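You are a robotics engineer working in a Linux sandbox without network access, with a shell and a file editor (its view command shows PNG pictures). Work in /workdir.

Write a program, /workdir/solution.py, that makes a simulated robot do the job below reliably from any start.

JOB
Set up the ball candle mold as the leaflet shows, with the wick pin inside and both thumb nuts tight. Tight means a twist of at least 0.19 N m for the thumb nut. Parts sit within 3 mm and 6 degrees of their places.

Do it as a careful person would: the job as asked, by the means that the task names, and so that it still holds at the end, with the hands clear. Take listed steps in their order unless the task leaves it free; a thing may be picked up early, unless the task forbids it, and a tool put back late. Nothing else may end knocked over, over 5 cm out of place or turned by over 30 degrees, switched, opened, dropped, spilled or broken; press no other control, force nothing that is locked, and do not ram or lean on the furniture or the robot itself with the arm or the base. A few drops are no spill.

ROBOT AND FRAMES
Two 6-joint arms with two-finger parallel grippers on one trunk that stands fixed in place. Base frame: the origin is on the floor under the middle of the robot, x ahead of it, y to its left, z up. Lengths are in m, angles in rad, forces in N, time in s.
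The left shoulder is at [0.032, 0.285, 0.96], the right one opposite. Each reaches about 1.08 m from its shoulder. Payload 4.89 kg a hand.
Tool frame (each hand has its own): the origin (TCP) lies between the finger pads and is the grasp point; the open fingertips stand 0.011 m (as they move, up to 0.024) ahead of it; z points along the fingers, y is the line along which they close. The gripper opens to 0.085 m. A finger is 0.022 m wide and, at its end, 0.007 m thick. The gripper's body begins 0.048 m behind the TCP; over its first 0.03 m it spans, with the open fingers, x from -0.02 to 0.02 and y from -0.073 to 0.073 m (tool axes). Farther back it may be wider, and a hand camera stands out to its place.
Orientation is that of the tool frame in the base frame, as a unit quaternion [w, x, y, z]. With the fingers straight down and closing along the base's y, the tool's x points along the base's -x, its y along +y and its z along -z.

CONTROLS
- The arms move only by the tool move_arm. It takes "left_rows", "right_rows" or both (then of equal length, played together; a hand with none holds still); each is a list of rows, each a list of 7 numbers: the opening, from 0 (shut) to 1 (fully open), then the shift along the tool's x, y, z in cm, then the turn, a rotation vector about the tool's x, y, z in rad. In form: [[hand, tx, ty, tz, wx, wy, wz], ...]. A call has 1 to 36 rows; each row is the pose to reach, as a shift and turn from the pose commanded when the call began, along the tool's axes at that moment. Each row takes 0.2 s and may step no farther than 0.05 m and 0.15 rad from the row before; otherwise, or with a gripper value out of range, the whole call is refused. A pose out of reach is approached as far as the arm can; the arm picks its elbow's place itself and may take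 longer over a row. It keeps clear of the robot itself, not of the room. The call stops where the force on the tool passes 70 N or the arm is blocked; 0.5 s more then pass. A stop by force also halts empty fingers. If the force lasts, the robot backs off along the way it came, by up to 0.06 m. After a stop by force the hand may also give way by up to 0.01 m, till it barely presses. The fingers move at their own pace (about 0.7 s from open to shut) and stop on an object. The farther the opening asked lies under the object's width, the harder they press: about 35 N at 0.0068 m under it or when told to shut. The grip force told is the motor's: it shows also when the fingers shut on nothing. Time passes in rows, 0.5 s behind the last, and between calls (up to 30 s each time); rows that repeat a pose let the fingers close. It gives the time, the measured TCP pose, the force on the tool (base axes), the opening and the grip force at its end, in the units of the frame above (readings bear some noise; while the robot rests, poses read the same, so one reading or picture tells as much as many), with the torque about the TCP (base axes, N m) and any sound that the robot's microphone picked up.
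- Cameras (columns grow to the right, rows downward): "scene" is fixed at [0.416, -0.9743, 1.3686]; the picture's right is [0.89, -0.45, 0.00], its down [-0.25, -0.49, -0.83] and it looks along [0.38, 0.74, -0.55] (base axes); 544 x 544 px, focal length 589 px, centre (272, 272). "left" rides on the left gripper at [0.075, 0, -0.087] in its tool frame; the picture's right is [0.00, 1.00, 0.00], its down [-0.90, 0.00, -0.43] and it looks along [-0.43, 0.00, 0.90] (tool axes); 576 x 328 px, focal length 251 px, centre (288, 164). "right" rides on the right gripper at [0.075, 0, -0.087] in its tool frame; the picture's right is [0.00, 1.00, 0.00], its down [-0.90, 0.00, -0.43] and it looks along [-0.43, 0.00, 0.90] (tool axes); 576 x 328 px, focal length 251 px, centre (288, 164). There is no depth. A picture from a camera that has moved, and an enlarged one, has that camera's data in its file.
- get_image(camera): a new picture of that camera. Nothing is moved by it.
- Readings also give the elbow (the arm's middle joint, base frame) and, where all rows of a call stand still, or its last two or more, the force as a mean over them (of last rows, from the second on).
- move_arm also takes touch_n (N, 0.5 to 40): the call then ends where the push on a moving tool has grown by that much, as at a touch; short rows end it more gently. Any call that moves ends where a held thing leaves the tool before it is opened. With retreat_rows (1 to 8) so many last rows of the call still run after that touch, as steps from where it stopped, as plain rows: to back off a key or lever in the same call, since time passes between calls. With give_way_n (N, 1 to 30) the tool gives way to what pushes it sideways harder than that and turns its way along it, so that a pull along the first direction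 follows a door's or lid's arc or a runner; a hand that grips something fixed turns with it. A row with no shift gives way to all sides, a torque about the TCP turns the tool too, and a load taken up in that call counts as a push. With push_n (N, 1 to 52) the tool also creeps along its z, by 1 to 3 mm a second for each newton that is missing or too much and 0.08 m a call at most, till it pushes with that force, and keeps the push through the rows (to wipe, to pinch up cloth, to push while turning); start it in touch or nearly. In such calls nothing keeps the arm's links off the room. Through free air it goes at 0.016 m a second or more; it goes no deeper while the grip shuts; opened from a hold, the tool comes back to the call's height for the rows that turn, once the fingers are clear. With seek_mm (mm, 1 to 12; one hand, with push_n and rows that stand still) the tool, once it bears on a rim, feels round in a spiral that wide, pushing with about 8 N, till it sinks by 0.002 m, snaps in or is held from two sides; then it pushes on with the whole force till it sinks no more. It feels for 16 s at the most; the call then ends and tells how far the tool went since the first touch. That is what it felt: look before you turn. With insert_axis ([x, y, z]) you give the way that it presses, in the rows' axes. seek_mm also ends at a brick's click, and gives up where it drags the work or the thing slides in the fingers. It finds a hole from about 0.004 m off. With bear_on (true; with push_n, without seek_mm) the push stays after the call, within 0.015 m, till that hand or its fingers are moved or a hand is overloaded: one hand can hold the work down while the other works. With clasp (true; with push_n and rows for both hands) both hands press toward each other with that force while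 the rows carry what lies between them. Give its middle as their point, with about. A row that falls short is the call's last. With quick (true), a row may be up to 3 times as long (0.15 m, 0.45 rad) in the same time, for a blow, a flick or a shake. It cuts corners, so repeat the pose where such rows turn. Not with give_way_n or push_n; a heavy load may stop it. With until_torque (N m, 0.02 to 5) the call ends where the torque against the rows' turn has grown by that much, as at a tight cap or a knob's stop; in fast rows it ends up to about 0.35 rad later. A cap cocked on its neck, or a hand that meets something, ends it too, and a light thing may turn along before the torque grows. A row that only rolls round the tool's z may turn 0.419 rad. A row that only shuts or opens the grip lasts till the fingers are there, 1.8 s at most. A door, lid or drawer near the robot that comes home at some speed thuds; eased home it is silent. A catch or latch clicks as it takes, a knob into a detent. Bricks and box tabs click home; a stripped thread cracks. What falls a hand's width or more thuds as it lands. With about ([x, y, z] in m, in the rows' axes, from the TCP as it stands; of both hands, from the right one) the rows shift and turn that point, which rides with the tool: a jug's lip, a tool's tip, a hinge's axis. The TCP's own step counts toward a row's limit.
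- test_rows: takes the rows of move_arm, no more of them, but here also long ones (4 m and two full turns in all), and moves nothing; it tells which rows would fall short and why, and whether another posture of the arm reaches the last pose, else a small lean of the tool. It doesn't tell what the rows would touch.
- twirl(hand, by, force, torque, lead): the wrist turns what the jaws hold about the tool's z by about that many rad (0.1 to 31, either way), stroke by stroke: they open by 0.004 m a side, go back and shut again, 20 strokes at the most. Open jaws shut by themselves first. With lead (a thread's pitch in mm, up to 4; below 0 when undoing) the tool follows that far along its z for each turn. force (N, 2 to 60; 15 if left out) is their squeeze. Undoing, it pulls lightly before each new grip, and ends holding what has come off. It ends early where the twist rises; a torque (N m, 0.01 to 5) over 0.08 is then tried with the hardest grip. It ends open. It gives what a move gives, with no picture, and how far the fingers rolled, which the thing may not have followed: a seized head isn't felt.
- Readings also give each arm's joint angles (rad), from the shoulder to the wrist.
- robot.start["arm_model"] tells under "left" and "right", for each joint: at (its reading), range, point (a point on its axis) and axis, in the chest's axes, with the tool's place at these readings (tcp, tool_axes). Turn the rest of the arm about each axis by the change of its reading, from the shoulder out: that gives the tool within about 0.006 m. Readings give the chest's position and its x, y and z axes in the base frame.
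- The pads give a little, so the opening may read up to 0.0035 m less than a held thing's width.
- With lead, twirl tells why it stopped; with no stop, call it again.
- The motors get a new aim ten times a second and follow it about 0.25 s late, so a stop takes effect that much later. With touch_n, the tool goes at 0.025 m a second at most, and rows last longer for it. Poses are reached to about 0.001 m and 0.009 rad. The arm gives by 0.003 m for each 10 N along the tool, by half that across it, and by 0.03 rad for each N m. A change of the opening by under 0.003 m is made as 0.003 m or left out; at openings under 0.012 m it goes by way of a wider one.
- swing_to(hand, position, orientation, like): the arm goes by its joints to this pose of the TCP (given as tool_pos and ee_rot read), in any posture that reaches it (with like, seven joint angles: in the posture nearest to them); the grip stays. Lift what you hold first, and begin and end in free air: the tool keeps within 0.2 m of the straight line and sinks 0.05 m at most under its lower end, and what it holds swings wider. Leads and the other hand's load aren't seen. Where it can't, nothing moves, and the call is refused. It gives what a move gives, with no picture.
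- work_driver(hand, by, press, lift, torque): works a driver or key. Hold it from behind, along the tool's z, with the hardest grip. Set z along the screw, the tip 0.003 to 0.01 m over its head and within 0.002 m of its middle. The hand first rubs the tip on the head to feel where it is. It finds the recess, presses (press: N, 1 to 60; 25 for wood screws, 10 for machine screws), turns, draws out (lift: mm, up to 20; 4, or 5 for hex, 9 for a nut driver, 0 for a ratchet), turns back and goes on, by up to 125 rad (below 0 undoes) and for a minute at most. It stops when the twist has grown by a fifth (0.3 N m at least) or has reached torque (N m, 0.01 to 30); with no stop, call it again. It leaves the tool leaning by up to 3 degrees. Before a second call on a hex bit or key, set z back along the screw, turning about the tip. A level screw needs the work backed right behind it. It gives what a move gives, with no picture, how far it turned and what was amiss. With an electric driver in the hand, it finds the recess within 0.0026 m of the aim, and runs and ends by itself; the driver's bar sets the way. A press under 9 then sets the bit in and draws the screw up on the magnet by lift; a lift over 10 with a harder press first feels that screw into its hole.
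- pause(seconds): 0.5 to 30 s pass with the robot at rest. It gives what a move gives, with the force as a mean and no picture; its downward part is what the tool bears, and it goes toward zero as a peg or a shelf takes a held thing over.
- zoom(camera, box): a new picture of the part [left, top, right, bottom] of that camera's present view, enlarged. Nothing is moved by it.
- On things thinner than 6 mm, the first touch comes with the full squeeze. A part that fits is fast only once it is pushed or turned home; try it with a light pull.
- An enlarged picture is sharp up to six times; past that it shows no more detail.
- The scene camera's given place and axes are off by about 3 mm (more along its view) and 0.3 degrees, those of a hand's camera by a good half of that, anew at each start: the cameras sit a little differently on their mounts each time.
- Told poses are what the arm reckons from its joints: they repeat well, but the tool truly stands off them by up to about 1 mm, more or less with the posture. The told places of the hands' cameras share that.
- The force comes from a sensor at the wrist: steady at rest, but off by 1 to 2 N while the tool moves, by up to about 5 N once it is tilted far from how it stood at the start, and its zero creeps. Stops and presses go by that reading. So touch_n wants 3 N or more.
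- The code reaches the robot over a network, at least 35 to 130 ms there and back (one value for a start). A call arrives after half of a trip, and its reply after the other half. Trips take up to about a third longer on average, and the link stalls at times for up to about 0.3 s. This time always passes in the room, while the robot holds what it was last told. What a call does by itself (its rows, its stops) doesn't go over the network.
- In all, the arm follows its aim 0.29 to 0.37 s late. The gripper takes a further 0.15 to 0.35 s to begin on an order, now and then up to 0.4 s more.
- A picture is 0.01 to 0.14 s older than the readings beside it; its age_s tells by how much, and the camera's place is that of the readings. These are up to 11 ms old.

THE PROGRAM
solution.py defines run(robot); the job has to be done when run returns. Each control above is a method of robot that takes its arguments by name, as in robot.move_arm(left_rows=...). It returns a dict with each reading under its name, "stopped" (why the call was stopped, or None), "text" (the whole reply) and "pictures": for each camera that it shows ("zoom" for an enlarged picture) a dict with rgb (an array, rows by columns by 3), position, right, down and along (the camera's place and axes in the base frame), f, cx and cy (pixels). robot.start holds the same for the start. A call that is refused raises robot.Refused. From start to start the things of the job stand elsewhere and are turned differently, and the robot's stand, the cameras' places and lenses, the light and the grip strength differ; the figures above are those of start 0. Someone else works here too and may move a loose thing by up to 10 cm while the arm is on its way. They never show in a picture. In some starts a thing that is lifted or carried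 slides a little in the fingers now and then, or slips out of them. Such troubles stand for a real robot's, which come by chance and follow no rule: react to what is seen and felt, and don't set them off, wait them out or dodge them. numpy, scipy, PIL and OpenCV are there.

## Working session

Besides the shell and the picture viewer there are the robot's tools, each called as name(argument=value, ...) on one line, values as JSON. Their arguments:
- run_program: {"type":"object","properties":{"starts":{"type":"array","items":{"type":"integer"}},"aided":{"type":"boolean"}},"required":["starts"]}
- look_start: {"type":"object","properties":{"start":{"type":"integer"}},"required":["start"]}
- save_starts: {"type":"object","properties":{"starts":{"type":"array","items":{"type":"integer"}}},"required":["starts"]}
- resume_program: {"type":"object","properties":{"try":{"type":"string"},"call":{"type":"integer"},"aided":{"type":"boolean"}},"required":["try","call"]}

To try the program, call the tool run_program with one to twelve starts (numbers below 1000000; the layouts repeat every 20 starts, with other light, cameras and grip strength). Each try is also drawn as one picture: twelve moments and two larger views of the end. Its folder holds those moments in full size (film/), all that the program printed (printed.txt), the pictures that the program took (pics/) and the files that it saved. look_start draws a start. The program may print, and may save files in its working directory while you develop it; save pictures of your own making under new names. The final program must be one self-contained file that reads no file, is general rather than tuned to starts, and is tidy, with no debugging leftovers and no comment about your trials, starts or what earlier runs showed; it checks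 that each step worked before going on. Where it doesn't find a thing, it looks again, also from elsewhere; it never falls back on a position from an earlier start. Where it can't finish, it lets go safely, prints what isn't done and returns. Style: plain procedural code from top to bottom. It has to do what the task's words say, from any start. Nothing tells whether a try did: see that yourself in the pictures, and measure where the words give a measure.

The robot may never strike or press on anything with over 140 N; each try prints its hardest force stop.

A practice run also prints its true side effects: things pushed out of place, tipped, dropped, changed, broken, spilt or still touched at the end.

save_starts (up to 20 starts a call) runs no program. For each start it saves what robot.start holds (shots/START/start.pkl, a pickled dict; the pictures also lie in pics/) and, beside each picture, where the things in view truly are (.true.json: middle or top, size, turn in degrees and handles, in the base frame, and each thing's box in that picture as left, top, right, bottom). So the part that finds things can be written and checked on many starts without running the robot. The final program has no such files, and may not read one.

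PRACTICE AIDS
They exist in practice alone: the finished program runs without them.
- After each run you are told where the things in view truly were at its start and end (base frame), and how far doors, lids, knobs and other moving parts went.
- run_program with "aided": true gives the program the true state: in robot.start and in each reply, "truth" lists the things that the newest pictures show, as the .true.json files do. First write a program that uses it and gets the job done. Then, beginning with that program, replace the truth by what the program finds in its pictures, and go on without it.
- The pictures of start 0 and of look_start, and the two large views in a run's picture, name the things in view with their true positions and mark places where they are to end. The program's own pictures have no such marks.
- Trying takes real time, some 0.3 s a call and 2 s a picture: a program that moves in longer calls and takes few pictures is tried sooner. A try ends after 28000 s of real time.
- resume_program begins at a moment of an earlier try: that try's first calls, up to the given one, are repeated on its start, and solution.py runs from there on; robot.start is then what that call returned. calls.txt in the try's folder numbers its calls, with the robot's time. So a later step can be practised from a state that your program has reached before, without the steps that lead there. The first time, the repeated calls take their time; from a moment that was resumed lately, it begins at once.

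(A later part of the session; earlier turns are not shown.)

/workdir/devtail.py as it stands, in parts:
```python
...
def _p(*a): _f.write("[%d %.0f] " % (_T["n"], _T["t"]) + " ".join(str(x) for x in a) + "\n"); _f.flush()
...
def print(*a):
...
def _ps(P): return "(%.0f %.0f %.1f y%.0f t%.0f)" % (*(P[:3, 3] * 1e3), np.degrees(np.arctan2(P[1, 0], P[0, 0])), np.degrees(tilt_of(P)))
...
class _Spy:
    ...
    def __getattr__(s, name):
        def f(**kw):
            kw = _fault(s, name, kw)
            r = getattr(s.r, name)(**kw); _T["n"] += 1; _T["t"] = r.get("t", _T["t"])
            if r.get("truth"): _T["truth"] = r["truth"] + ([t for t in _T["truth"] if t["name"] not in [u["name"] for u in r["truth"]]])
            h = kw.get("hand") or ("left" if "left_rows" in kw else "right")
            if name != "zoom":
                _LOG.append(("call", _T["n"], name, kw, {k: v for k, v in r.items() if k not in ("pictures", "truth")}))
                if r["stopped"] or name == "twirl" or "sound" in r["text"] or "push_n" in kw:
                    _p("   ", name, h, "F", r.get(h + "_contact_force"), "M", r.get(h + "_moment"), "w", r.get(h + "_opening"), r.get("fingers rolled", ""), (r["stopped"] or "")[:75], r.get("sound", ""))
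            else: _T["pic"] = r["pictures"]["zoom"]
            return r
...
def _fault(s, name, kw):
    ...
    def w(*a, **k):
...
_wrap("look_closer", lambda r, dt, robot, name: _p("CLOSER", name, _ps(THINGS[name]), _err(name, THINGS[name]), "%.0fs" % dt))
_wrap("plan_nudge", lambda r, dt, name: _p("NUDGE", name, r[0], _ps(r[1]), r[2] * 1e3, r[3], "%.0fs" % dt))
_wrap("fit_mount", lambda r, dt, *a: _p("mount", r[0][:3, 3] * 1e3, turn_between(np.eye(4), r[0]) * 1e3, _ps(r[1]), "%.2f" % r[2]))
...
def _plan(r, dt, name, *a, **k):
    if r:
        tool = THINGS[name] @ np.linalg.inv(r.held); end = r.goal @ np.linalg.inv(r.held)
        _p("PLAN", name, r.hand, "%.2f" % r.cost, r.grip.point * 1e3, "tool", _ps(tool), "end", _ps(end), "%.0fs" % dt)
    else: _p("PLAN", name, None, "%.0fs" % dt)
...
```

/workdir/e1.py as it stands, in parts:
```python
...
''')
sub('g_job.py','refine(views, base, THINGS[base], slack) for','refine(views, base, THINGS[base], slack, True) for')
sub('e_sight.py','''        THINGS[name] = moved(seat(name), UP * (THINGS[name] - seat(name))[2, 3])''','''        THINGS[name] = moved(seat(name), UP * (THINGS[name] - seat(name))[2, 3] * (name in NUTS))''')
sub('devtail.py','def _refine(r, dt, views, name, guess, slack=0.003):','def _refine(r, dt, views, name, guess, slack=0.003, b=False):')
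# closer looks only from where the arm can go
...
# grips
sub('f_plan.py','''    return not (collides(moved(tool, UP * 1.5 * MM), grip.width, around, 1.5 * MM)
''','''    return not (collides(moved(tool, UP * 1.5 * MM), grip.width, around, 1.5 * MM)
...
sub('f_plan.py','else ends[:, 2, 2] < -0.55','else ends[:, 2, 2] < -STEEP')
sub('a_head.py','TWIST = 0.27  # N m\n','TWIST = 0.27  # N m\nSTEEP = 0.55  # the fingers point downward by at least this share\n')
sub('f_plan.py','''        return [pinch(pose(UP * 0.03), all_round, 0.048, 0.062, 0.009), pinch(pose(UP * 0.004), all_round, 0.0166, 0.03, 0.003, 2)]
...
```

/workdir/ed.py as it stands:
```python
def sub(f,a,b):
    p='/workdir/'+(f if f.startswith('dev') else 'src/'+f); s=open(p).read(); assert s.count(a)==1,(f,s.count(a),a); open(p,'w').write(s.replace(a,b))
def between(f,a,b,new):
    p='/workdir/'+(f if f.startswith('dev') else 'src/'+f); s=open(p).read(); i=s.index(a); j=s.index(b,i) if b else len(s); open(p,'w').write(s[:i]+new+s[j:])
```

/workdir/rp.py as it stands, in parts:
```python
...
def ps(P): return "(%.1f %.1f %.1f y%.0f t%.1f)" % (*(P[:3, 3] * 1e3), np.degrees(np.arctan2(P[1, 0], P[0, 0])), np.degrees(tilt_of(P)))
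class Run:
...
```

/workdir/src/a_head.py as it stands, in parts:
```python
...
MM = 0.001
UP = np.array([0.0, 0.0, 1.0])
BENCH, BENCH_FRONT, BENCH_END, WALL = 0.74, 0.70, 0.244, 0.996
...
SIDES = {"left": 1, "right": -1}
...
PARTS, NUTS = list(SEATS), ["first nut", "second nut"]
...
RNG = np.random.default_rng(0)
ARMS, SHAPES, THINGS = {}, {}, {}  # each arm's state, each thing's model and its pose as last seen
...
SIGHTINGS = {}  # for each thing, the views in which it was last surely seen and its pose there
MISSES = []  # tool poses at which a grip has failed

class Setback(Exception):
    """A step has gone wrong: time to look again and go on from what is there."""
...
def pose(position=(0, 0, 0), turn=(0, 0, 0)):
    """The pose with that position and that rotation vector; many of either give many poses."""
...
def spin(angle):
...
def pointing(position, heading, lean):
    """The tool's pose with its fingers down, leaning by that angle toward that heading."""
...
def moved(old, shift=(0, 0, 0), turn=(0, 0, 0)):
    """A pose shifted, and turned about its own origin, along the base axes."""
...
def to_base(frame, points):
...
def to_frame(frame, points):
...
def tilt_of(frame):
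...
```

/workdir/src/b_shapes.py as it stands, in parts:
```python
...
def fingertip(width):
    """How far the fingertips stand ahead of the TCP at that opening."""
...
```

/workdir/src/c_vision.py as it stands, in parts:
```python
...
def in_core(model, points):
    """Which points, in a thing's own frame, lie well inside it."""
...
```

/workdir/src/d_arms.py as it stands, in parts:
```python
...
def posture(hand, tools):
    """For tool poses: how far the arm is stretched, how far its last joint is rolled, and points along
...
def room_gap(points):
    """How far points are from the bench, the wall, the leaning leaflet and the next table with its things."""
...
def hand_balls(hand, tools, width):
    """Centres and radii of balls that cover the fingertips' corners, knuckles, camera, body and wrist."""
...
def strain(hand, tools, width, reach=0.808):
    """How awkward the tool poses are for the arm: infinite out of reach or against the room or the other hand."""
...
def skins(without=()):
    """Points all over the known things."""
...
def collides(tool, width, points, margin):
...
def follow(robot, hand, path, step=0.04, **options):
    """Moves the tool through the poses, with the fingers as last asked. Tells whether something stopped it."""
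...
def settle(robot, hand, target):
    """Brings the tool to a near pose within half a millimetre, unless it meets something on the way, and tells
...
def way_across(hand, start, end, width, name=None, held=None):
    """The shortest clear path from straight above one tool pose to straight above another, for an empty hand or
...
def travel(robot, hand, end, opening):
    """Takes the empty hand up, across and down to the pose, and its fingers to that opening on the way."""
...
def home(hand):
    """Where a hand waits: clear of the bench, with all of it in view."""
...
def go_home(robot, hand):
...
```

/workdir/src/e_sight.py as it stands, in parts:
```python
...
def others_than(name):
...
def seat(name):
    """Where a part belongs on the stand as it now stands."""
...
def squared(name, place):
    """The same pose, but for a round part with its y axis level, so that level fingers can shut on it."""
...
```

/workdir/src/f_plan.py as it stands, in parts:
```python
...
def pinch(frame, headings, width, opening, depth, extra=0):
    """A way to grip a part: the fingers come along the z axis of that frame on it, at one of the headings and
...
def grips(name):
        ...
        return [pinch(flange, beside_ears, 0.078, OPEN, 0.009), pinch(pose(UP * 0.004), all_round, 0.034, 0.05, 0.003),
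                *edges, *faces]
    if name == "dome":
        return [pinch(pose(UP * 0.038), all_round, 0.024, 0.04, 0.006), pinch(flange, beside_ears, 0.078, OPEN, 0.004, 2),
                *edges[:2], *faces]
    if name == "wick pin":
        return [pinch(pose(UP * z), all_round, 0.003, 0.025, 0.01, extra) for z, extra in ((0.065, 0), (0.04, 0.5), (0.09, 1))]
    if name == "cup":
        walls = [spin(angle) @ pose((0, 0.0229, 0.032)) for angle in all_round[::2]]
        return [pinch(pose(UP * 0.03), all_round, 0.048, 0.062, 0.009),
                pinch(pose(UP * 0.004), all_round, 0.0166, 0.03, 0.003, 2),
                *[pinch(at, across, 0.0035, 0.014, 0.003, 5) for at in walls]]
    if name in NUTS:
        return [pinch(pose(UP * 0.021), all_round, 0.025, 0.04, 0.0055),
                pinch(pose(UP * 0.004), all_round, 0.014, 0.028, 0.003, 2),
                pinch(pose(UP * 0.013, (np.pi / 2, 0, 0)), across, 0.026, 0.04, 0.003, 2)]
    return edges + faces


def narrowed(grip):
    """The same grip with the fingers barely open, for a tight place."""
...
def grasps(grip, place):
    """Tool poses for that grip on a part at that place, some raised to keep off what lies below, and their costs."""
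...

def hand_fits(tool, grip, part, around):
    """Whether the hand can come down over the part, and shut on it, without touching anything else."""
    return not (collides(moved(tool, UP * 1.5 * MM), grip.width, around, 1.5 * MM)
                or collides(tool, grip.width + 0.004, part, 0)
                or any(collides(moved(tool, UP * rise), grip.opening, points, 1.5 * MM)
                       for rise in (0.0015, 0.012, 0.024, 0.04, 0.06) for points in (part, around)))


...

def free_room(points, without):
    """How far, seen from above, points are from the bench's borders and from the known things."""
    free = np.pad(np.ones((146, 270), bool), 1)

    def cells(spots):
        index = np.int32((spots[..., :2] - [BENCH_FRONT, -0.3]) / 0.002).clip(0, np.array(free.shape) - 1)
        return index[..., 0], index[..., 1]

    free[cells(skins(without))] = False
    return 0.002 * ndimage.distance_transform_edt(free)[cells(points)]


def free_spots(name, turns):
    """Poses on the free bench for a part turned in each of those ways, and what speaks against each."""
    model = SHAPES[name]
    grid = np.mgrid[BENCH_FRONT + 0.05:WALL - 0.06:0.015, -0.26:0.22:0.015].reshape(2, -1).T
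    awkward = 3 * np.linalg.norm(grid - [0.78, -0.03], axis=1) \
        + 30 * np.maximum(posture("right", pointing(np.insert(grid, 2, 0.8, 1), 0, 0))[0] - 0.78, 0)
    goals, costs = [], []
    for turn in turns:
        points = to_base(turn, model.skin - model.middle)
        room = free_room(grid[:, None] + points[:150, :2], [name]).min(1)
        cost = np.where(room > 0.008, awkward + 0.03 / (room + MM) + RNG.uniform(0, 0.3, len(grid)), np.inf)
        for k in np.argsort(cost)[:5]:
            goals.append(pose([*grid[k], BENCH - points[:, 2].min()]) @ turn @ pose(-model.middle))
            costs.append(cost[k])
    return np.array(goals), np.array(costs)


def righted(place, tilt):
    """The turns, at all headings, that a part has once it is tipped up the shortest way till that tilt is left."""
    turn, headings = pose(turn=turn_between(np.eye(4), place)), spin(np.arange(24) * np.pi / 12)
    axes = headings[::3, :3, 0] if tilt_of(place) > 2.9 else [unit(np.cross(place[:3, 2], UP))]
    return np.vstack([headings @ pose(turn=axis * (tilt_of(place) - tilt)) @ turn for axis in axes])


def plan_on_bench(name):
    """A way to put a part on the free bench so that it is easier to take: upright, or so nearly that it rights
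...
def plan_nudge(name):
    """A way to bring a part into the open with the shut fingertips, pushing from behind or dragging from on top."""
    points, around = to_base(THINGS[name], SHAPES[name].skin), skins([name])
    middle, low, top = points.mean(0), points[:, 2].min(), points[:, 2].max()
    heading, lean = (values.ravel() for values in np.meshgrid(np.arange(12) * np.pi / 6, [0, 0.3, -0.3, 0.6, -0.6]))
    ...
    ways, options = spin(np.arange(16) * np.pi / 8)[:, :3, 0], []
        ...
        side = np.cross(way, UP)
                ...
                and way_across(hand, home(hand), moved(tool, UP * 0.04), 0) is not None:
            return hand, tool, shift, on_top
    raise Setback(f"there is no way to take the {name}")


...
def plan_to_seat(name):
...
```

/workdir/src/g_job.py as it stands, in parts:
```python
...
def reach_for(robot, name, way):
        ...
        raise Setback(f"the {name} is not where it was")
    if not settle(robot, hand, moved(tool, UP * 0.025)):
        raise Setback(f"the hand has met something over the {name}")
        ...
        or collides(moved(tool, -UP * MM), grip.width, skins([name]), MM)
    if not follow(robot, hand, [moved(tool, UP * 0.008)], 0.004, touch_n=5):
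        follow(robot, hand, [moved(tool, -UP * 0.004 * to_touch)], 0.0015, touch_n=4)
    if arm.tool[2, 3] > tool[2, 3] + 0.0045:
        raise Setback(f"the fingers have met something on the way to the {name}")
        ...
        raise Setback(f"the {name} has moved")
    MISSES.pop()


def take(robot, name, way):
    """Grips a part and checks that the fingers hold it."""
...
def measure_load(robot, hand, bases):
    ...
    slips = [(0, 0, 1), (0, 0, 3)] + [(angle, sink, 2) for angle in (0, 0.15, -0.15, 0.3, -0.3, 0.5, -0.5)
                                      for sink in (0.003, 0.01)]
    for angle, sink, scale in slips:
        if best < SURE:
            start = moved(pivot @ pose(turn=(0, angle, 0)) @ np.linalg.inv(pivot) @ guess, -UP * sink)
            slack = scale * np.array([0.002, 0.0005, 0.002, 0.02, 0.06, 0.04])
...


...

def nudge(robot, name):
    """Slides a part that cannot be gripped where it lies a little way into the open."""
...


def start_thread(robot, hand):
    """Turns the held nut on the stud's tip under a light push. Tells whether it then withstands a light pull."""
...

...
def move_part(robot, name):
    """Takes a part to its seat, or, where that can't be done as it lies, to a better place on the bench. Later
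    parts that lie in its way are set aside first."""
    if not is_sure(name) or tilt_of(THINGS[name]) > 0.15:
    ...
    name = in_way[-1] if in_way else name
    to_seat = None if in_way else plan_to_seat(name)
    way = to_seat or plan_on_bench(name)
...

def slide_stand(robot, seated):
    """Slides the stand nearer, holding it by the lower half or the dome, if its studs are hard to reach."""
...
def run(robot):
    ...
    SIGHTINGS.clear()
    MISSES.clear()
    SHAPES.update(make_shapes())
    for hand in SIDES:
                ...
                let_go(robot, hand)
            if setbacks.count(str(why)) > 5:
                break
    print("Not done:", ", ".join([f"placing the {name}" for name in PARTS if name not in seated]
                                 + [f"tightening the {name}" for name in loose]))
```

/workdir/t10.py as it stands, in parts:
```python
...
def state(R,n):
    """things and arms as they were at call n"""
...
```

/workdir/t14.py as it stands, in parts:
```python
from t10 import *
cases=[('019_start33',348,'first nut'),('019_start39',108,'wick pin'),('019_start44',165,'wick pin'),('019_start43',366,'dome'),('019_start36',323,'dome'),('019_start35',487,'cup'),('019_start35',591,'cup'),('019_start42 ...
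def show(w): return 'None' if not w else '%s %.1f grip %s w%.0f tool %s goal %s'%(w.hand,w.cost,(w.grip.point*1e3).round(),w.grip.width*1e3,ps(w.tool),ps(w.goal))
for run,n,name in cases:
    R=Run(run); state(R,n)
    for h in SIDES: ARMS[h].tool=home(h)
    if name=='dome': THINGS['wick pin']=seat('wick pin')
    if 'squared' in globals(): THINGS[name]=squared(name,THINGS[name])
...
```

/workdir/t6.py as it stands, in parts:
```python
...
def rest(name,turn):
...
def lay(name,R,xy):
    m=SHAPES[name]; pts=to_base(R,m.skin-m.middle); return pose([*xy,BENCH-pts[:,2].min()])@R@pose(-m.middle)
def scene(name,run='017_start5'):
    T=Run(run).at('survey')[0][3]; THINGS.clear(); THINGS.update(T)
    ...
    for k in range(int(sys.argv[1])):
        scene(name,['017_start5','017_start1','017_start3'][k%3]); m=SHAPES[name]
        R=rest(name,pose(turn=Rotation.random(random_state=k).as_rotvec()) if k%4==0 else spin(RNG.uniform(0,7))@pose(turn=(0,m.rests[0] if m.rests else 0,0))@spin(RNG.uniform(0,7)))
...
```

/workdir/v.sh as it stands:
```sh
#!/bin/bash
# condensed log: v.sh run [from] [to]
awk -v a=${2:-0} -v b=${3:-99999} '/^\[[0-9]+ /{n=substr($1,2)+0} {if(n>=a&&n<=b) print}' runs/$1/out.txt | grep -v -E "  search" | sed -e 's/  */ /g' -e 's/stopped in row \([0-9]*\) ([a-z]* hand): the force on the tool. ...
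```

```bash
cd /workdir; sed -i "s/'019_start36',323/'019_start36',449/; s/'019_start35',591/'019_start35',567/" t14.py; sed -i "s/^for run,n,name in cases:/STEEP=float(sys.argv[1])\nfor run,n,name in cases[int(sys.argv[2]):]:/; s/if name=='dome': THINGS\['wick pin'\]=seat('wick pin')/if name=='dome': [THINGS.update({k:seat(k)}) for k in PARTS[:3]]/" t14.py; python t14.py 0.55 4; python t14.py 0.35 0
```

```text
019_start36 dome (917.9 16.2 776.1 y69 t68.0) stand (860.6 -15.3 740.0 y115 t0.0)
   seat  None
   bench left 5.5 grip [ 0.  0. 38.] w24 tool (945.0 3.2 807.5 y158 t162.4) goal (754.1 -36.4 760.2 y101 t31.5) 1s
019_start35 cup (971.6 -188.3 746.0 y100 t56.9) stand (811.1 -44.1 740.0 y81 t0.0)
   seat  None
   bench None 2s
019_start35 cup (986.8 -178.1 745.9 y65 t55.9) stand (811.3 -44.1 740.0 y81 t0.0)
   seat  None
   bench None 1s
019_start42 second nut (765.5 114.5 740.7 y-80 t0.0) stand (829.8 -17.6 740.0 y85 t0.0)
   seat  None
   bench left 1.1 grip [ 0.  0. 21.] w25 tool (765.5 114.5 780.1 y160 t180.0) goal (765.0 115.0 740.0 y-80 t0.0) 3s
019_start33 first nut (915.9 -11.0 752.5 y-61 t90.4) stand (809.9 5.7 740.0 y73 t0.0)
   seat  None
   bench right 3.9 grip [ 0.  0. 21.] w25 tool (921.4 -30.3 770.0 y-62 t164.3) goal (763.0 -95.1 752.4 y-1 t90.0) 1s
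019_start39 wick pin (881.3 -62.0 762.2 y32 t101.5) stand (844.4 -22.5 740.0 y91 t0.0)
   seat  None
   bench left 7.8 grip [ 0.  0. 65.] w3 tool (930.1 -18.5 768.0 y-145 t149.6) goal (832.6 88.2 746.4 y-13 t87.1) 2s
019_start44 wick pin (860.4 -136.8 746.6 y133 t93.7) stand (864.1 -32.3 740.0 y108 t0.0)
   seat  right 6.3 grip [ 0.  0. 90.] w3 tool (793.0 -64.7 764.1 y-47 t140.7) goal (865.2 -30.8 757.5 y-162 t0.0)
   bench left 6.9 grip [ 0.  0. 90.] w3 tool (793.0 -64.7 764.1 y133 t140.7) goal (750.0 -35.0 740.0 y58 t0.0) 1s
019_start43 dome (905.8 2.6 774.6 y-53 t125.1) stand (816.3 -44.8 740.0 y88 t0.0)
   seat  None
   bench right 8.0 grip [10. 32.  2.] w4 tool (879.5 -20.6 819.6 y-37 t144.7) goal (766.1 93.4 768.2 y137 t47.3) 2s
019_start36 dome (917.9 16.2 776.1 y69 t68.0) stand (860.6 -15.3 740.0 y115 t0.0)
   seat  None
   bench right 5.8 grip [ 0.  0. 38.] w24 tool (943.1 -3.0 812.4 y159 t154.4) goal (754.9 -24.1 760.2 y116 t31.5) 2s
019_start35 cup (971.6 -188.3 746.0 y100 t56.9) stand (811.1 -44.1 740.0 y81 t0.0)
   seat  None
   bench None 1s
019_start35 cup (986.8 -178.1 745.9 y65 t55.9) stand (811.3 -44.1 740.0 y81 t0.0)
   seat  None
   bench None 1s
019_start42 second nut (765.5 114.5 740.7 y-80 t0.0) stand (829.8 -17.6 740.0 y85 t0.0)
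   seat  None
   bench left 1.2 grip [ 0.  0. 21.] w25 tool (765.5 114.5 780.1 y-155 t180.0) goal (765.0 115.0 740.0 y-155 t0.0) 3s
```

```bash
cd /workdir; cat > t15.py <<'EOF'
from t10 import *
def stats(name):
    place=THINGS[name]; skin=to_base(place,SHAPES[name].skin); around=skins([name]); top=skin[:,2].max()
    for hand in ARMS:
        for gi,grip in enumerate(grips(name)+[narrowed(g) for g in grips(name)]):
            tools,costs=grasps(grip,place)
            if not len(tools): continue
            st,roll,_=posture(hand,tools); c,r=hand_balls(hand,tools,grip.opening); g=(room_gap(c)-r).min(-1)
            ok=np.isfinite(strain(hand,tools,grip.opening))
            lifts=UP*np.maximum(top+0.02+fingertip(grip.width)-tools[:,2:3,3],0.03); ok2=ok&np.isfinite(strain(hand,moved(tools,lifts),grip.opening,0.815))
            idx=np.flatnonzero(ok2); fits=[k for k in idx[:300] if hand_fits(tools[k],grip,skin,around)]
            if ok.any(): print(hand,gi,(grip.point*1e3).round(),'n',len(tools),'reach',(st<0.808).sum(),'gap',(g>0).sum(),'ok',ok.sum(),ok2.sum(),'fits',len(fits),ps(tools[fits[0]]) if fits else '')
if __name__=='__main__':
    STEEP=0.35
    R=Run('019_start35'); state(R,487)
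    for h in SIDES: ARMS[h].tool=home(h)
    THINGS['cup']=squared('cup',THINGS['cup']); print(THINGS['cup'][:3,2].round(2)*10,ps(THINGS['board'])); stats('cup')
EOF
python t15.py
```

```text
[ 1.4 -8.3  5.5] (866.5 -220.1 740.0 y-0 t0.0)
right 3 [-11.  20.  32.] n 78 reach 72 gap 15 ok 15 15 fits 0 
right 17 [-11.  20.  32.] n 78 reach 72 gap 15 ok 15 15 fits 0 
```

```bash
cd /workdir; cat > e2.py <<'EOF'
from ed import *
between('f_plan.py','def hand_fits(','def free_room(','''def hand_fits(tool, grip, part, around, back=UP):
    """Whether the hand can come over the part from that direction, and shut on it, without touching anything else."""
    way_in = [back * out + UP * rise for out, rise in ((0, 0.0015), (0.008, 0), (0.016, 0), (0.025, 0), (0.025, 0.015),
                                                       (0.025, 0.035))]
    return not (collides(moved(tool, UP * 1.5 * MM), grip.width, around, 1.5 * MM)
                or collides(tool, grip.width + 0.004, part, 0)
                or any(collides(moved(tool, shift), grip.opening, points, 1.5 * MM)
                       for shift in way_in for points in (part, around)))


def holds(name):
    """The ways in which either hand can reach a part, easiest first. It comes from above or along its fingers."""
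    place, options = THINGS[name], []
    top = to_base(place, SHAPES[name].skin)[:, 2].max()
    for hand, grip in itertools.product(ARMS, grips(name) + [narrowed(grip) for grip in grips(name)]):
        tools, costs = grasps(grip, place)
        costs = costs + strain(hand, tools, grip.opening)
        tools, costs = tools[np.isfinite(costs)], costs[np.isfinite(costs)]
        for extra, backs in ((0, UP + 0 * tools[:, :3, 2]), (1.5, -tools[:, :3, 2])):
            rises = np.maximum(top + fingertip(grip.width) - tools[:, 2:3, 3] - 0.005, 0.005)
            lifts = 0.025 * backs + UP * rises
            totals = costs + extra + strain(hand, moved(tools, lifts), grip.opening, 0.815)
            options += [SimpleNamespace(cost=totals[k], hand=hand, grip=grip, tool=tools[k], back=backs[k], lift=lifts[k])
                        for k in np.flatnonzero(np.isfinite(totals))]
    return sorted(options, key=lambda option: option.cost)


def plan(name, goals, goal_costs, height, along=(), to_turn=False):
    """The easiest way to take a part to one of the goals, coming from that height over it, or None. With things
    named as along it is slid together with them; a part that is to be turned there is held along its axis."""
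    place, skin = THINGS[name], SHAPES[name].skin
    around, staying, ways = skins([name]), skins([name, *along]), []
    around = around[np.linalg.norm(around - place[:3, 3], axis=1) < 0.25]
    for way in holds(name):
        if len(ways) > 5 and way.cost + goal_costs.min() > min(other.cost for other in ways) + 0.5:
            break
        hand, grip, way.held = way.hand, way.grip, np.linalg.inv(way.tool) @ place
        ends = goals @ np.linalg.inv(way.held)
        usable = ends[:, 2, 2] < -(0.9995 if to_turn else STEEP)
        if to_turn:
            usable &= np.abs(posture(hand, ends)[1] + 0.6) < 1.2
        if not usable.any() or not hand_fits(way.tool, grip, to_base(place, skin), around, way.back):
            continue
        totals = np.where(usable, way.cost + goal_costs, np.inf) + strain(hand, ends, grip.opening) \\
            + strain(hand, moved(ends, UP * height), grip.width, 0.813)
        for k in np.argsort(totals)[:min(12, np.isfinite(totals).sum())]:
            if hand_fits(ends[k], grip, to_base(goals[k], skin), staying):
                way.cost, way.goal, way.end = totals[k], goals[k], moved(ends[k], UP * height)
                ways.append(way)
                break
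    for way in sorted(ways, key=lambda way: way.cost)[:25]:
        can_come = way_across(way.hand, home(way.hand), moved(way.tool, way.lift), way.grip.opening) is not None
        if can_come and (along or not height
                         or way_across(way.hand, way.tool, way.end, way.grip.width, name, way.held) is not None):
            return way
    return None


''')
sub('g_job.py','''    if not settle(robot, hand, moved(tool, UP * 0.025)):''','''    if not settle(robot, hand, moved(tool, way.back * 0.025)):''')
sub('g_job.py','''[moved(tool, UP * 0.008)], 0.004, touch_n=5)''','''[moved(tool, way.back * 0.008)], 0.004, touch_n=5)''')
sub('g_job.py','''[moved(tool, -UP * 0.004 * to_touch)]''','''[moved(tool, -way.back * 0.004 * to_touch)]''')
sub('g_job.py','''    if arm.tool[2, 3] > tool[2, 3] + 0.0045:''','''    if (arm.tool - tool)[:3, 3] @ way.back > 0.0045:''')
between('f_plan.py','def free_spots(','def righted(','''def free_spots(name, turns):
    """Poses on the free bench for a part turned in each of those ways, and what speaks against each. The right
    hand should reach them well, and some of them the left one too. What may roll keeps well off the front edge."""
    model, goals, costs = SHAPES[name], [], []
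    grid = np.mgrid[BENCH_FRONT + 0.03:WALL - 0.06:0.01, -0.26:0.22:0.01].reshape(2, -1).T
    left, right = (posture(hand, pointing(np.insert(grid, 2, 0.81, 1), 0, 0))[0] for hand in SIDES)
    awkward = 3 * np.linalg.norm(grid - [0.78, -0.03], axis=1) + 150 * np.maximum(right - 0.785, 0)
    rooms = free_room(grid[:, None] + np.array([to_base(turn, model.skin[:150] - model.middle)[:, :2]
                                                for turn in turns])[:, None], [name]).min(-1)
    for turn, room in zip(turns, rooms):
        cost = awkward + 0.03 / (room + MM) + RNG.uniform(0, 0.3, len(grid))
        cost[(room < 0.008) | (grid[:, 0] < BENCH_FRONT + 0.05 * (tilt_of(turn) > 0.1))] = np.inf
        lowest = to_base(turn, model.skin - model.middle)[:, 2].min()
        for k in {*np.argsort(cost)[:3], *np.argsort(cost + 100 * np.maximum(left - 0.79, 0))[:3]}:
            goals.append(pose([*grid[k], BENCH - lowest]) @ turn @ pose(-model.middle))
            costs.append(cost[k])
    return np.array(goals), np.array(costs)


''')
EOF
python e2.py; python t14.py 0.55 0;  python t14.py 0.4 5
```

```text
019_start33 first nut (915.9 -11.0 752.5 y-61 t90.4) stand (809.9 5.7 740.0 y73 t0.0)
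   seat  None
   bench right 3.9 grip [ 0.  0. 21.] w25 tool (921.4 -30.3 770.0 y-62 t164.3) goal (763.0 -100.1 752.4 y-1 t90.0) 1s
019_start39 wick pin (881.3 -62.0 762.2 y32 t101.5) stand (844.4 -22.5 740.0 y91 t0.0)
   seat  None
   bench left 7.9 grip [ 0.  0. 65.] w3 tool (930.1 -18.5 768.0 y-145 t149.6) goal (833.9 102.3 746.4 y2 t87.1) 2s
019_start44 wick pin (860.4 -136.8 746.6 y133 t93.7) stand (864.1 -32.3 740.0 y108 t0.0)
   seat  right 6.3 grip [ 0.  0. 90.] w3 tool (793.0 -64.7 764.1 y-47 t140.7) goal (865.2 -30.8 757.5 y-162 t0.0)
   bench left 6.9 grip [ 0.  0. 90.] w3 tool (793.0 -64.7 764.1 y133 t140.7) goal (760.0 -50.0 740.0 y73 t0.0) 1s
019_start43 dome (905.8 2.6 774.6 y-53 t125.1) stand (816.3 -44.8 740.0 y88 t0.0)
   seat  None
   bench right 8.0 grip [26. 22.  2.] w4 tool (898.4 -32.7 818.4 y-31 t144.5) goal (782.8 84.9 768.2 y-148 t47.3) 2s
019_start36 dome (917.9 16.2 776.1 y69 t68.0) stand (860.6 -15.3 740.0 y115 t0.0)
   seat  None
   bench right 5.7 grip [ 0.  0. 38.] w24 tool (943.1 -3.0 812.4 y159 t154.4) goal (759.9 -54.1 760.2 y116 t31.5) 2s
019_start35 cup (971.6 -188.3 746.0 y100 t56.9) stand (811.1 -44.1 740.0 y81 t0.0)
   seat  None
   bench None 2s
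019_start35 cup (986.8 -178.1 745.9 y65 t55.9) stand (811.3 -44.1 740.0 y81 t0.0)
   seat  None
   bench None 1s
019_start42 second nut (765.5 114.5 740.7 y-80 t0.0) stand (829.8 -17.6 740.0 y85 t0.0)
   seat  None
   bench left 1.1 grip [ 0.  0. 21.] w25 tool (765.5 114.5 780.1 y-170 t180.0) goal (760.0 110.0 740.0 y-95 t0.0) 4s
019_start35 cup (971.6 -188.3 746.0 y100 t56.9) stand (811.1 -44.1 740.0 y81 t0.0)
   seat  None
   bench None 1s
019_start35 cup (986.8 -178.1 745.9 y65 t55.9) stand (811.3 -44.1 740.0 y81 t0.0)
   seat  None
   bench None 1s
019_start42 second nut (765.5 114.5 740.7 y-80 t0.0) stand (829.8 -17.6 740.0 y85 t0.0)
   seat  None
   bench left 1.1 grip [ 0.  0. 21.] w25 tool (765.5 114.5 780.1 y-155 t180.0) goal (760.0 120.0 740.0 y-110 t0.0) 4s
```

```bash
cd /workdir; cat > t16.py <<'EOF'
from t15 import *
R=Run('019_start42'); state(R,395)
for h in SIDES: ARMS[h].tool=home(h)
print({k:ps(v) for k,v in THINGS.items()})
name='second nut'
for h in SIDES: print(h,posture(h,pointing((0.765,0.114,0.78),0,0))[0],posture(h,pointing(seat(name)[:3,3]+UP*0.04,0,0))[0])
H=holds(name); print(len(H),[(w.hand,round(w.cost,1),ps(w.tool)) for w in H if w.hand=='right'][:3])
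w0=way_across
def way_across(*a):
    r=w0(*a); print('   across',a[0],ps(a[1]),ps(a[2]),len(a),r is not None); return r
print(plan_to_seat(name))
EOF
python t16.py | head -12
```

```text
{'stand': '(829.8 -17.6 740.0 y85 t0.0)', 'board': '(876.3 -205.6 740.0 y-0 t0.0)', 'gasket': '(829.8 -17.6 789.3 y85 t0.0)', 'cup': '(935.8 -157.1 746.0 y-6 t0.0)', 'dome': '(829.8 -17.6 791.8 y85 t0.0)', 'wick pin': '(829.8 -17.6 759.8 y85 t0.0)', 'lower half': '(829.8 -17.6 754.8 y85 t0.0)', 'first nut': '(834.9 36.9 801.8 y86 t0.0)', 'second nut': '(765.5 114.5 740.7 y164 t0.0)'}
left 0.6601144328600121 0.8094602751561285
right 0.7770839432964299 0.7400450581208392
8988 [('right', np.float64(0.1), '(764.8 112.2 779.9 y-106 t172.6)'), ('right', np.float64(0.2), '(763.0 110.4 779.5 y-121 t165.1)'), ('right', np.float64(0.2), '(765.4 112.1 779.9 y-91 t172.6)')]
None
```

```bash
cd /workdir; python - <<'EOF'
from ed import *
sub('f_plan.py','''+ 150 * np.maximum(right - 0.785, 0)
''','''+ 150 * np.maximum(right - 0.785, 0) \\
        + 80 * np.maximum(grid[:, 1] - 0.04, 0) * (name in NUTS)
''')
EOF
cat > t16.py <<'EOF'
from t15 import *
R=Run('019_start35'); state(R,487)
for h in SIDES: ARMS[h].tool=home(h)
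import t10,rp; rp.STEEP=0.4
name='cup'; THINGS['cup']=squared('cup',THINGS['cup'])
H=holds(name); part=to_base(THINGS[name],SHAPES[name].skin); around=skins([name])
for w in H[:30]:
    print(w.hand,round(w.cost,1),ps(w.tool),w.tool[:3,2]*10,w.back*10,hand_fits(w.tool,w.grip,part,around,w.back),collides(w.tool,w.grip.width+0.004,part,0),[int(collides(moved(w.tool,w.back*d),w.grip.opening,part,0.0015)) for d in (0,0.008,0.016,0.025)],int(collides(moved(w.tool,UP*0.0015),w.grip.opening,part,0.0015)))
EOF
python t16.py | head -30
```

```text
right 7.7 (945.3 -214.6 768.2 y96 t132.4) [ 5.8 -4.5 -6.7] [ 0.  0. 10.] False True [1, 1, 1, 1] 1
right 7.7 (944.6 -212.1 766.9 y-91 t123.8) [ 5.9 -5.9 -5.6] [ 0.  0. 10.] False True [1, 1, 1, 1] 1
right 7.8 (945.3 -214.6 768.2 y-84 t132.4) [ 5.8 -4.5 -6.7] [ 0.  0. 10.] False True [1, 1, 1, 1] 1
right 8.1 (944.8 -214.9 769.4 y96 t132.4) [ 5.8 -4.5 -6.7] [ 0.  0. 10.] False True [1, 1, 1, 1] 1
right 8.1 (944.1 -212.4 768.2 y-91 t123.8) [ 5.9 -5.9 -5.6] [ 0.  0. 10.] False True [1, 1, 1, 1] 1
right 8.2 (944.4 -210.0 765.3 y-101 t114.9) [ 5.8 -7.  -4.2] [ 0.  0. 10.] False True [1, 1, 1, 1] 1
right 8.2 (944.8 -214.9 769.4 y-84 t132.4) [ 5.8 -4.5 -6.7] [ 0.  0. 10.] False True [1, 1, 1, 1] 1
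right 8.6 (944.3 -215.2 770.7 y96 t132.4) [ 5.8 -4.5 -6.7] [ 0.  0. 10.] False True [1, 1, 1, 1] 1
right 8.6 (947.4 -224.7 774.0 y112 t152.8) [ 4.6  0.1 -8.9] [ 0.  0. 10.] False True [1, 1, 1, 1] 1
right 8.7 (943.9 -210.2 766.6 y-101 t114.9) [ 5.8 -7.  -4.2] [ 0.  0. 10.] False True [1, 1, 1, 1] 1
right 8.7 (944.3 -215.2 770.7 y-84 t132.4) [ 5.8 -4.5 -6.7] [ 0.  0. 10.] False True [1, 1, 1, 1] 1
right 8.8 (943.6 -212.6 769.4 y-91 t123.8) [ 5.9 -5.9 -5.6] [ 0.  0. 10.] False True [1, 1, 1, 1] 1
right 8.9 (947.4 -224.7 774.0 y-68 t152.8) [ 4.6  0.1 -8.9] [ 0.  0. 10.] False True [1, 1, 1, 1] 1
right 9.1 (945.3 -214.6 768.2 y96 t132.4) [ 5.8 -4.5 -6.7] [-5.8  4.5  6.7] False True [1, 1, 1, 1] 1
right 9.2 (945.3 -214.6 768.2 y96 t132.4) [ 5.8 -4.5 -6.7] [ 0.  0. 10.] False True [1, 1, 1, 1] 1
right 9.2 (944.6 -212.1 766.9 y-91 t123.8) [ 5.9 -5.9 -5.6] [ 0.  0. 10.] False True [1, 1, 1, 1] 1
right 9.2 (944.6 -212.1 766.9 y-91 t123.8) [ 5.9 -5.9 -5.6] [-5.9  5.9  5.6] False True [1, 1, 1, 1] 1
right 9.3 (945.3 -214.6 768.2 y-84 t132.4) [ 5.8 -4.5 -6.7] [-5.8  4.5  6.7] False True [1, 1, 1, 1] 1
right 9.3 (945.3 -214.6 768.2 y-84 t132.4) [ 5.8 -4.5 -6.7] [ 0.  0. 10.] False True [1, 1, 1, 1] 1
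right 9.3 (946.9 -224.9 775.2 y112 t152.8) [ 4.6  0.1 -8.9] [ 0.  0. 10.] False True [1, 1, 1, 1] 1
right 9.3 (944.9 -209.7 764.1 y-101 t114.9) [ 5.8 -7.  -4.2] [ 0.  0. 10.] False True [1, 1, 1, 1] 1
right 9.4 (943.2 -210.6 768.2 y-101 t114.9) [ 5.8 -7.  -4.2] [ 0.  0. 10.] False True [1, 1, 1, 1] 1
right 9.6 (943.8 -215.4 771.9 y96 t132.4) [ 5.8 -4.5 -6.7] [ 0.  0. 10.] False True [1, 1, 1, 0] 1
right 9.6 (944.8 -214.9 769.4 y96 t132.4) [ 5.8 -4.5 -6.7] [ 0.  0. 10.] False True [1, 1, 1, 1] 1
right 9.6 (944.8 -214.9 769.4 y96 t132.4) [ 5.8 -4.5 -6.7] [-5.8  4.5  6.7] False True [1, 1, 1, 1] 1
right 9.6 (946.9 -224.9 775.2 y-68 t152.8) [ 4.6  0.1 -8.9] [ 0.  0. 10.] False True [1, 1, 1, 1] 1
right 9.6 (944.1 -212.4 768.2 y-91 t123.8) [ 5.9 -5.9 -5.6] [ 0.  0. 10.] False True [1, 1, 1, 1] 1
right 9.6 (944.1 -212.4 768.2 y-91 t123.8) [ 5.9 -5.9 -5.6] [-5.9  5.9  5.6] False True [1, 1, 1, 1] 1
right 9.6 (943.8 -215.4 771.9 y-84 t132.4) [ 5.8 -4.5 -6.7] [ 0.  0. 10.] False True [1, 1, 1, 0] 1
right 9.7 (944.4 -210.0 765.3 y-101 t114.9) [ 5.8 -7.  -4.2] [-5.8  7.   4.2] False True [1, 1, 1, 1] 1
```

```bash
cd /workdir; python - <<'EOF'
from ed import *
sub('f_plan.py','pose((0, 0.0229, 0.032)) for angle in all_round[::2]]','pose((0, 0.0214, 0.032)) for angle in all_round]')
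sub('f_plan.py','pinch(at, across, 0.0035, 0.014, 0.003, 5)','pinch(at, across, 0.0052, 0.016, 0.002, 5)')
EOF
python t14.py 0.55 5; python t14.py 0.4 5
```

```text
019_start35 cup (971.6 -188.3 746.0 y100 t56.9) stand (811.1 -44.1 740.0 y81 t0.0)
   seat  None
   bench None 2s
019_start35 cup (986.8 -178.1 745.9 y65 t55.9) stand (811.3 -44.1 740.0 y81 t0.0)
   seat  None
   bench None 2s
019_start42 second nut (765.5 114.5 740.7 y-80 t0.0) stand (829.8 -17.6 740.0 y85 t0.0)
   seat  None
   bench left 1.2 grip [ 0.  0. 21.] w25 tool (765.5 114.5 780.1 y160 t180.0) goal (740.0 -10.0 740.0 y-65 t0.0) 4s
019_start35 cup (971.6 -188.3 746.0 y100 t56.9) stand (811.1 -44.1 740.0 y81 t0.0)
   seat  None
   bench None 2s
019_start35 cup (986.8 -178.1 745.9 y65 t55.9) stand (811.3 -44.1 740.0 y81 t0.0)
   seat  None
   bench None 2s
019_start42 second nut (765.5 114.5 740.7 y-80 t0.0) stand (829.8 -17.6 740.0 y85 t0.0)
   seat  None
   bench left 1.2 grip [ 0.  0. 21.] w25 tool (765.5 114.5 780.1 y160 t180.0) goal (740.0 -10.0 740.0 y-65 t0.0) 4s
```

```bash
cd /workdir; grep -B4 -A3 -E "INJECT" runs/019_start41/out.txt | tail -14 | cut -c1-200; for r in 33 34 35 37 38 40 41 42; do grep -A12 -E "TOOK (first|second) nut" runs/019_start$r/out.txt | grep -E "INJECT|left the tool|SURVEY" | sed -e 's/  */ /g' | grep -A1 -E "INJECT|left the" | grep -o -E "INJECT.*|left the tool|[FN][0-9]+\*+ [^A-Z]*|[a-z ]*nut:LOST" | tr '\n' ' '; echo; done;  grep -E "board|B[0-9]+ !" runs/019_start37/out.txt | head -3 | cut -c1-200
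```

```text
[153 221] TOOK gasket 0.0198
[155 223] INJECT glide [0.8106, -0.0038, 0.9023]
[157 238] PRINT Setback: the gasket has slipped out of the fingers
[166 245]   search [0.7, -0.05, 1.0, 0.25] 2 [0] ['0.69', '0.69', '0.69'] 2s
[166 245]   search [0.7, -0.3, 1.0, -0.03] 2 [0] ['0.70', '0.70', '0.70'] 2s
--
[287 414] PLAN first nut right 0.05 [ 0.  0. 21.] tool (781 -154 785.1 y-166 t180) end (800 26 840.4 y-167 t180) 1s
[290 422]   refine first nut 0.62 (781 -155 745.4 y-1 t0) err [-0.9  0.1  0.4] y0 T0
[296 428]   refine first nut 0.63 (781 -155 745.7 y-1 t0) err [-1.1  0.3  0.7] y0 T0
[297 430] TOOK first nut 0.024
[299 432] INJECT glide [0.7792, 0.0007, 0.871]
[301 444] PRINT Setback: the first nut has slipped out of the fingers
[310 451]   search [0.7, -0.05, 1.0, 0.25] 2 [0] [] 1s
[310 451]   search [0.7, -0.3, 1.0, -0.03] 2 [0] ['0.00', '0.00'] 1s
INJECT glide [0.8126, -0.035, 0.926] F52*** (916 -11 752.5 y30 t90)  
INJECT glide [0.7631, -0.1314, 0.8089] F73**  INJECT glide [0.8248, -0.0963, 0.851] N61*********  
INJECT lift [0.7926, -0.1701, 0.8489] F65**  left the tool F66**  left the tool F65**  INJECT now [0.8042, -0.0985, 0.8512] N60**  INJECT glide [0.8382, -0.0786, 0.9113] 
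INJECT glide [0.7734, -0.1251, 0.8969] F59**** !(762 -50 766.2 y-180 t179) err [-60.1 110.9 -4.8] y-0  INJECT glide [0.808, -0.1148, 0.8563] N68**  
INJECT glide [0.7643, -0.0495, 0.8906] F73**  left the tool F73**  
INJECT glide [0.8193, -0.0262, 0.9053] F59*** !(740 35 766.4 y177 t180) err [-93. 206.4 -4.6] y0  INJECT glide [0.8456, -0.0706, 0.8567] N62**  INJECT glide [0.9089, -0.1498, 0.8384] 
INJECT glide [0.7792, 0.0007, 0.871]  first nut:LOST 
INJECT lift [0.8013, -0.1568, 0.8623] F67**  INJECT glide [0.8283, -0.083, 0.8579] N63*** (831 -135 772.0 y-178 t179)  
```

```bash
cd /workdir; ./v.sh 019_start36 120 160 | cut -c1-200; ./v.sh 019_start33 95 145 | cut -c1-200; for r in 34 37 38 40; do echo == $r; grep -E "PRINT" runs/019_start$r/out.txt | grep -v slipped | sed -e 's/PRINT Setback: //' | tr '\n' ';'; echo; done
```

```text
[122 190] refine wick pin 0.66 (862 -162 745.3 y-0 t0) err [0.9 1.2 0.3] y0 T0
[123 191] TOOK wick pin 0.0032
[125 194] INJECT glide [0.8588, -0.015, 0.8817]
[128 206] move_arm right F [-0.6, 0.0, 0.0] M [0.0, -0.06, 0.0] w 0.0032 touch 3
[131 207] held 0.32/0.41(16) (860 -14 804.2 y-5 t1) mv [ -0.4 -0.4 -10.5] 1 err [-0.6 1.4 32.2] y0 T0
[132 210] move_arm right F [-0.2, 0.2, 0.4] M [0.0, -0.14, -0.01] w 0.0032 touch 3
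[135 211] held 0.35/0.38(16) (860 -14 803.4 y-4 t1) mv [-0.5 -0.4 1.9] 1 err [ 0.7 1.4 33.4] y0 T1
[136 214] move_arm right F [-0.4, 0.2, 0.5] M [-0.02, -0.13, 0.0] w 0.0032 touch 3
[139 216] held 0.34/0.37(16) (860 -15 803.5 y-4 t1) mv [-0.7 0.4 0.5] 1 err [ 1.2 1.1 33.5] y0 T1
[140 218] move_arm right F [-0.2, 0.3, 0.9] M [-0.01, -0.1, 0.0] w 0.0032 touch 3
[143 220] held 0.35/0.37(16) (860 -14 804.6 y-5 t0) mv [ 0.3 -0.5 1.5] 1 err [ 0.6 1.2 35.6] y0 T1
[143 220] PRINT Setback: the wick pin keeps meeting something
[145 220] held 0.34/0.34(16) (860 -14 803.9 y-5 t1) mv [-0.4 0.4 -0.7] 1 err [ 0.8 1.3 33.9] y0 T1
[150 231] held 0.11/0.18(16) (765 -65 760.0 y-33 t0) mv [ 0. 0. -0.] 0 err [-43.2 -12.1 5. ] y-0 T72
[151 234] move_arm right F [-0.3, 0.5, -0.1] M [-0.06, -0.03, -0.01] w 0.0 stopped in row 6 (right hand): the held thing left the tool; the commanded 
[98 142] SURVEY l 3s B77 G67 C62 F69 N59 D66 W58 S65 L59
[98 142] PLAN wick pin right 0.03 [ 0. 0. 65.] tool (875 -157 825.2 y-165 t180) end (819 -25 836.6 y-162 t180) 1s
[101 151] refine wick pin 0.62 (876 -157 745.4 y-0 t0) err [ 0.5 -0.2 0.4] y0 T0
[106 158] refine wick pin 0.63 (876 -157 745.3 y-0 t0) err [ 0.5 -0.1 0.3] y0 T0
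[107 160] TOOK wick pin 0.0032
[109 168] move_arm right F [0.8, -2.1, 0.7] M [-0.22, -0.08, 0.0] w 0.0029 touch 9
[112 170] held 0.38/0.47(16) (836 -61 803.9 y2 t2) mv [ 1.7 -0.8 -9.8] 2 err [-0.3 0.8 14.8] y0 T1
[113 173] move_arm right F [1.0, -4.7, 0.9] M [-0.62, -0.27, -0.02] w 0.0036 touch 3
[116 174] held 0.44/0.50(4) (836 -59 798.1 y2 t5) mv [ 2.4 -2. -14.9] 2 err [-0.1 1.1 -0.1] y0 T4
[119 180] move_arm right F [1.4, -2.4, 0.6] M [-0.14, -0.24, -0.08] w 0.0032 touch 6
[122 181] held 0.10/0.45(16) (843 -13 803.4 y2 t16) mv [24.7 9.3 1.8] 16 err [ 0.9 0.2 -0.8] y-0 T16
[122 181] PRINT Setback: there is no clear way for the wick pin
[124 181] held 0.49/0.49(16) (842 -12 804.8 y3 t16) mv [-0.9 1.1 1.4] 2 err [-0.3 0.1 0.6] y0 T16
[125 186] move_arm right F [2.8, -2.0, -4.1] M [-0.28, -0.28, -0.08] w 0.0032 touch 4
[128 188] held 0.62/0.62(1) (840 -2 826.3 y-6 t20) mv [7.2 1.4 2.2] 5 err [-0.4 0.3 1.1] y0 T20
[129 192] move_arm right F [-1.6, 0.2, 2.3] M [0.08, -0.04, -0.04] w 0.0032 touch 9
[132 193] held 0.62/0.62(1) (795 27 799.0 y-36 t12) mv [ 4.7 -2. 0.9] 4 err [-0.1 0.8 0.8] y0 T12
[138 199] held 0.68/0.68(1) (750 55 759.5 y-53 t0) mv [-0.3 -0.4 -0.8] 0 err [-0.2 0. -0.5] y-0 T0
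[139 202] move_arm right F [-1.5, -1.0, 1.6] M [0.03, -0.22, -0.11] w 0.0032 touch 13
== 34
[147 272] the wick pin lies badly in the hand;[577 1006] PRINT The mold is set up.;
== 37
[172 302] the wick pin lies badly in the hand;[595 1112] the second nut is not where it was;[704 1255] PRINT The mold is set up.;
== 38
[432 646] PRINT The mold is set up.;
== 40
[253 469] the fingers have not got hold of the gasket;[579 974] PRINT The mold is set up.;
```

```bash
cd /workdir; cat > e3.py <<'EOF'
from ed import *
sub('g_job.py','''                                      for sink in (0.003, 0.01)]
''','''                                      for sink in (0.003, 0.01)]
    if name == "wick pin":
        slips += [(angle, sink, 2) for sink in (0.018, 0.026, 0.034, 0.042) for angle in (0, 0.15, -0.15)]
''')
sub('g_job.py','''    MISSES.pop()
    arm.load, arm.held''','''    MISSES.clear()
    arm.load, arm.held''')
sub('a_head.py','MISSES = []  # tool poses at which a grip has failed','MISSES = []  # tool poses at which a grip has failed since the last one that held')
between('g_job.py','def nudge(','def start_thread(','''def nudge(robot, hand, tool, shift, on_top):
    """Slides a part that cannot be gripped where it lies a little way into the open."""
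    MISSES.append(tool)
    travel(robot, hand, moved(tool, UP * 0.04), 0)
    if settle(robot, hand, moved(tool, UP * 0.012)):
        follow(robot, hand, [moved(tool, -UP * (0.008 if on_top else 0.001))], 0.0015, touch_n=4)
        follow(robot, hand, [moved(ARMS[hand].tool, shift - UP * MM * on_top)], 0.003, touch_n=7)
    go_home(robot, hand)


''')
sub('f_plan.py','''            return hand, tool, shift, on_top
    raise Setback(f"there is no way to take the {name}")
''','''            return hand, tool, shift, on_top
    return None
''')
sub('f_plan.py','''    """A way to bring a part into the open with the shut fingertips, pushing from behind or dragging from on top."""''','''    """A way to bring a part into the open with the shut fingertips, pushing from behind or dragging from on top.
    None where there is none."""''')
between('g_job.py','    to_seat = None if in_way','def slide_stand(','''    THINGS[name] = squared(name, THINGS[name])
    to_seat = None if in_way else plan_to_seat(name)
    way = to_seat or plan_on_bench(name)
    keeps_failing = len(MISSES) % 4 == 3 and tilt_of(THINGS[name]) > 0.15
    push = (keeps_failing or not way) and plan_nudge(name)
    if push:
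        nudge(robot, *push)
    elif way:
        take(robot, name, way)
        (put_in_seat if to_seat else set_down)(robot, way.hand, way.goal)
        go_home(robot, way.hand)
    else:
        raise Setback(f"there is no way to take the {name}")


''')
sub('g_job.py','''    parts that lie in its way are set aside first."""''','''    parts that lie in its way are set aside first. One that cannot be gripped is nudged."""''')
sub('g_job.py','''            if setbacks.count(str(why)) > 5:
                break
''','''        if len(MISSES) > 15 or setbacks and setbacks.count(setbacks[-1]) > 8:
            break
''')
sub('devtail.py','''_p("NUDGE", name, r[0], _ps(r[1]), r[2] * 1e3, r[3], "%.0fs" % dt))''','''_p("NUDGE", name, *([r[0], _ps(r[1]), r[2] * 1e3, r[3]] if r else [None]), "%.0fs" % dt))''')
sub('devtail.py','''            kw = _fault(s, name, kw)
''','''            if _tm.time() - _T["t0"] > _CAP: raise RuntimeError("time cap")
            kw = _fault(s, name, kw)
''')
sub('devtail.py','_N = {','_CAP = 4500\n_N = {')
sub('devtail.py','''r.grip.point * 1e3, "tool",''','''r.grip.point * 1e3, "axial" * int(r.back[2] < 0.999), "tool",''')
EOF
python e3.py; cat > t11.py <<'EOF'
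from t6 import *
def random_lie(name,k,G):
    m=SHAPES[name]
    while True:
        tilt=G.choice([0,*m.rests,*m.rests[:1]*2]) if name!='wick pin' else 1.52
        R=spin(G.uniform(0,7))@pose(turn=(0,tilt,0))@spin(G.uniform(0,7))
        if not m.is_round and 0<tilt<3: R=rest(name,R)
        xy=G.uniform([0.72,-0.28 if name not in('dome','lower half') else -0.12],[0.99,0.1 if name not in('dome','lower half') else 0.2])
        for lev in G.permutation([0,0.005,0.0125,0.014]):
            P=moved(lay(name,R,xy),UP*(lev+0.0003)); pts=to_base(P,m.skin); O=others_than(name)
            if any(in_core(o,to_frame(at,pts)).any() for o,at in O) or room_gap(pts+UP*0.01).min()<0.001: continue
            low=pts[pts[:,2]<pts[:,2].min()+0.0012]-UP*0.0025
            touch=(low[:,2]<BENCH)|np.any([in_core(o,to_frame(at,low)) for o,at in O],0)
            if touch.mean()>0.7: return P
if __name__=='__main__':
  import pickle,rp
  for name in sys.argv[2:]:
    name=name.replace('_',' '); n=int(sys.argv[1]); res=[]; t0=time.time(); fails=[]
    for k in range(n):
        scene(name,['017_start5','017_start1','017_start3'][k%3]); P=THINGS[name]=squared(name,random_lie(name,k,np.random.default_rng(k))); r=[]
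        for st in (0.55,0.35):
            rp.STEEP=st; way=plan_to_seat(name) or plan_on_bench(name); r.append(bool(way))
            if way: r=(r+[True])[:2]; break
        res.append(r)
        if not r[0]: fails.append((name,dict(THINGS))); print('  ',name,r[1],(to_base(P,SHAPES[name].middle)*1e3).round(),'axis',(P[:3,2]*10).round(),'rel stand',(to_frame(THINGS['stand'],to_base(P,SHAPES[name].middle))*1e3).round()[:2],flush=True)
    print(name,np.sum(res,0),'/',n,'%.0fs'%(time.time()-t0),flush=True)
    pickle.dump(fails,open('fails_%s.pkl'%name.replace(' ','_'),'wb'))
EOF
(OMP_NUM_THREADS=1 python t11.py 50 first_nut cup gasket > o1.txt 2>&1 &) ; OMP_NUM_THREADS=1 timeout 560 python t11.py 50 wick_pin dome lower_half > o2.txt 2>&1; cat o1.txt o2.txt
```

```text
   first nut False [ 976. -162.  752.] axis [9. 3. 4.] rel stand [-169. -128.]
   first nut False [ 952. -279.  752.] axis [7. 7. 0.] rel stand [-254. -119.]
   first nut False [857. -66. 764.] axis [-9.  3.  4.] rel stand [-38. -30.]
   first nut True [781.  11. 765.] axis [ 7. -7.  0.] rel stand [45. 22.]
   first nut False [ 844. -160.  758.] axis [ -0. -10.   0.] rel stand [-114.  -31.]
   first nut False [ 982. -218.  753.] axis [-2. 10.  0.] rel stand [-168. -170.]
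first nut [44 45] / 50 204s
   wick pin False [ 886. -134.  749.] axis [ -0. -10.   1.] rel stand [-107.  -57.]
wick pin [49 49] / 50 56s
dome [50 50] / 50 126s
lower half [50 50] / 50 112s
```

```bash
cd /workdir; sleep 200; cat o1.txt | tail -n +8
```

```text
cup [50 50] / 50 142s
   gasket False [829. -34. 754.] axis [ 0.  0. 10.] rel stand [-6. -3.]
   gasket False [ 904. -159.  747.] axis [ 0.  0. 10.] rel stand [-150.  -58.]
gasket [48 48] / 50 61s
```

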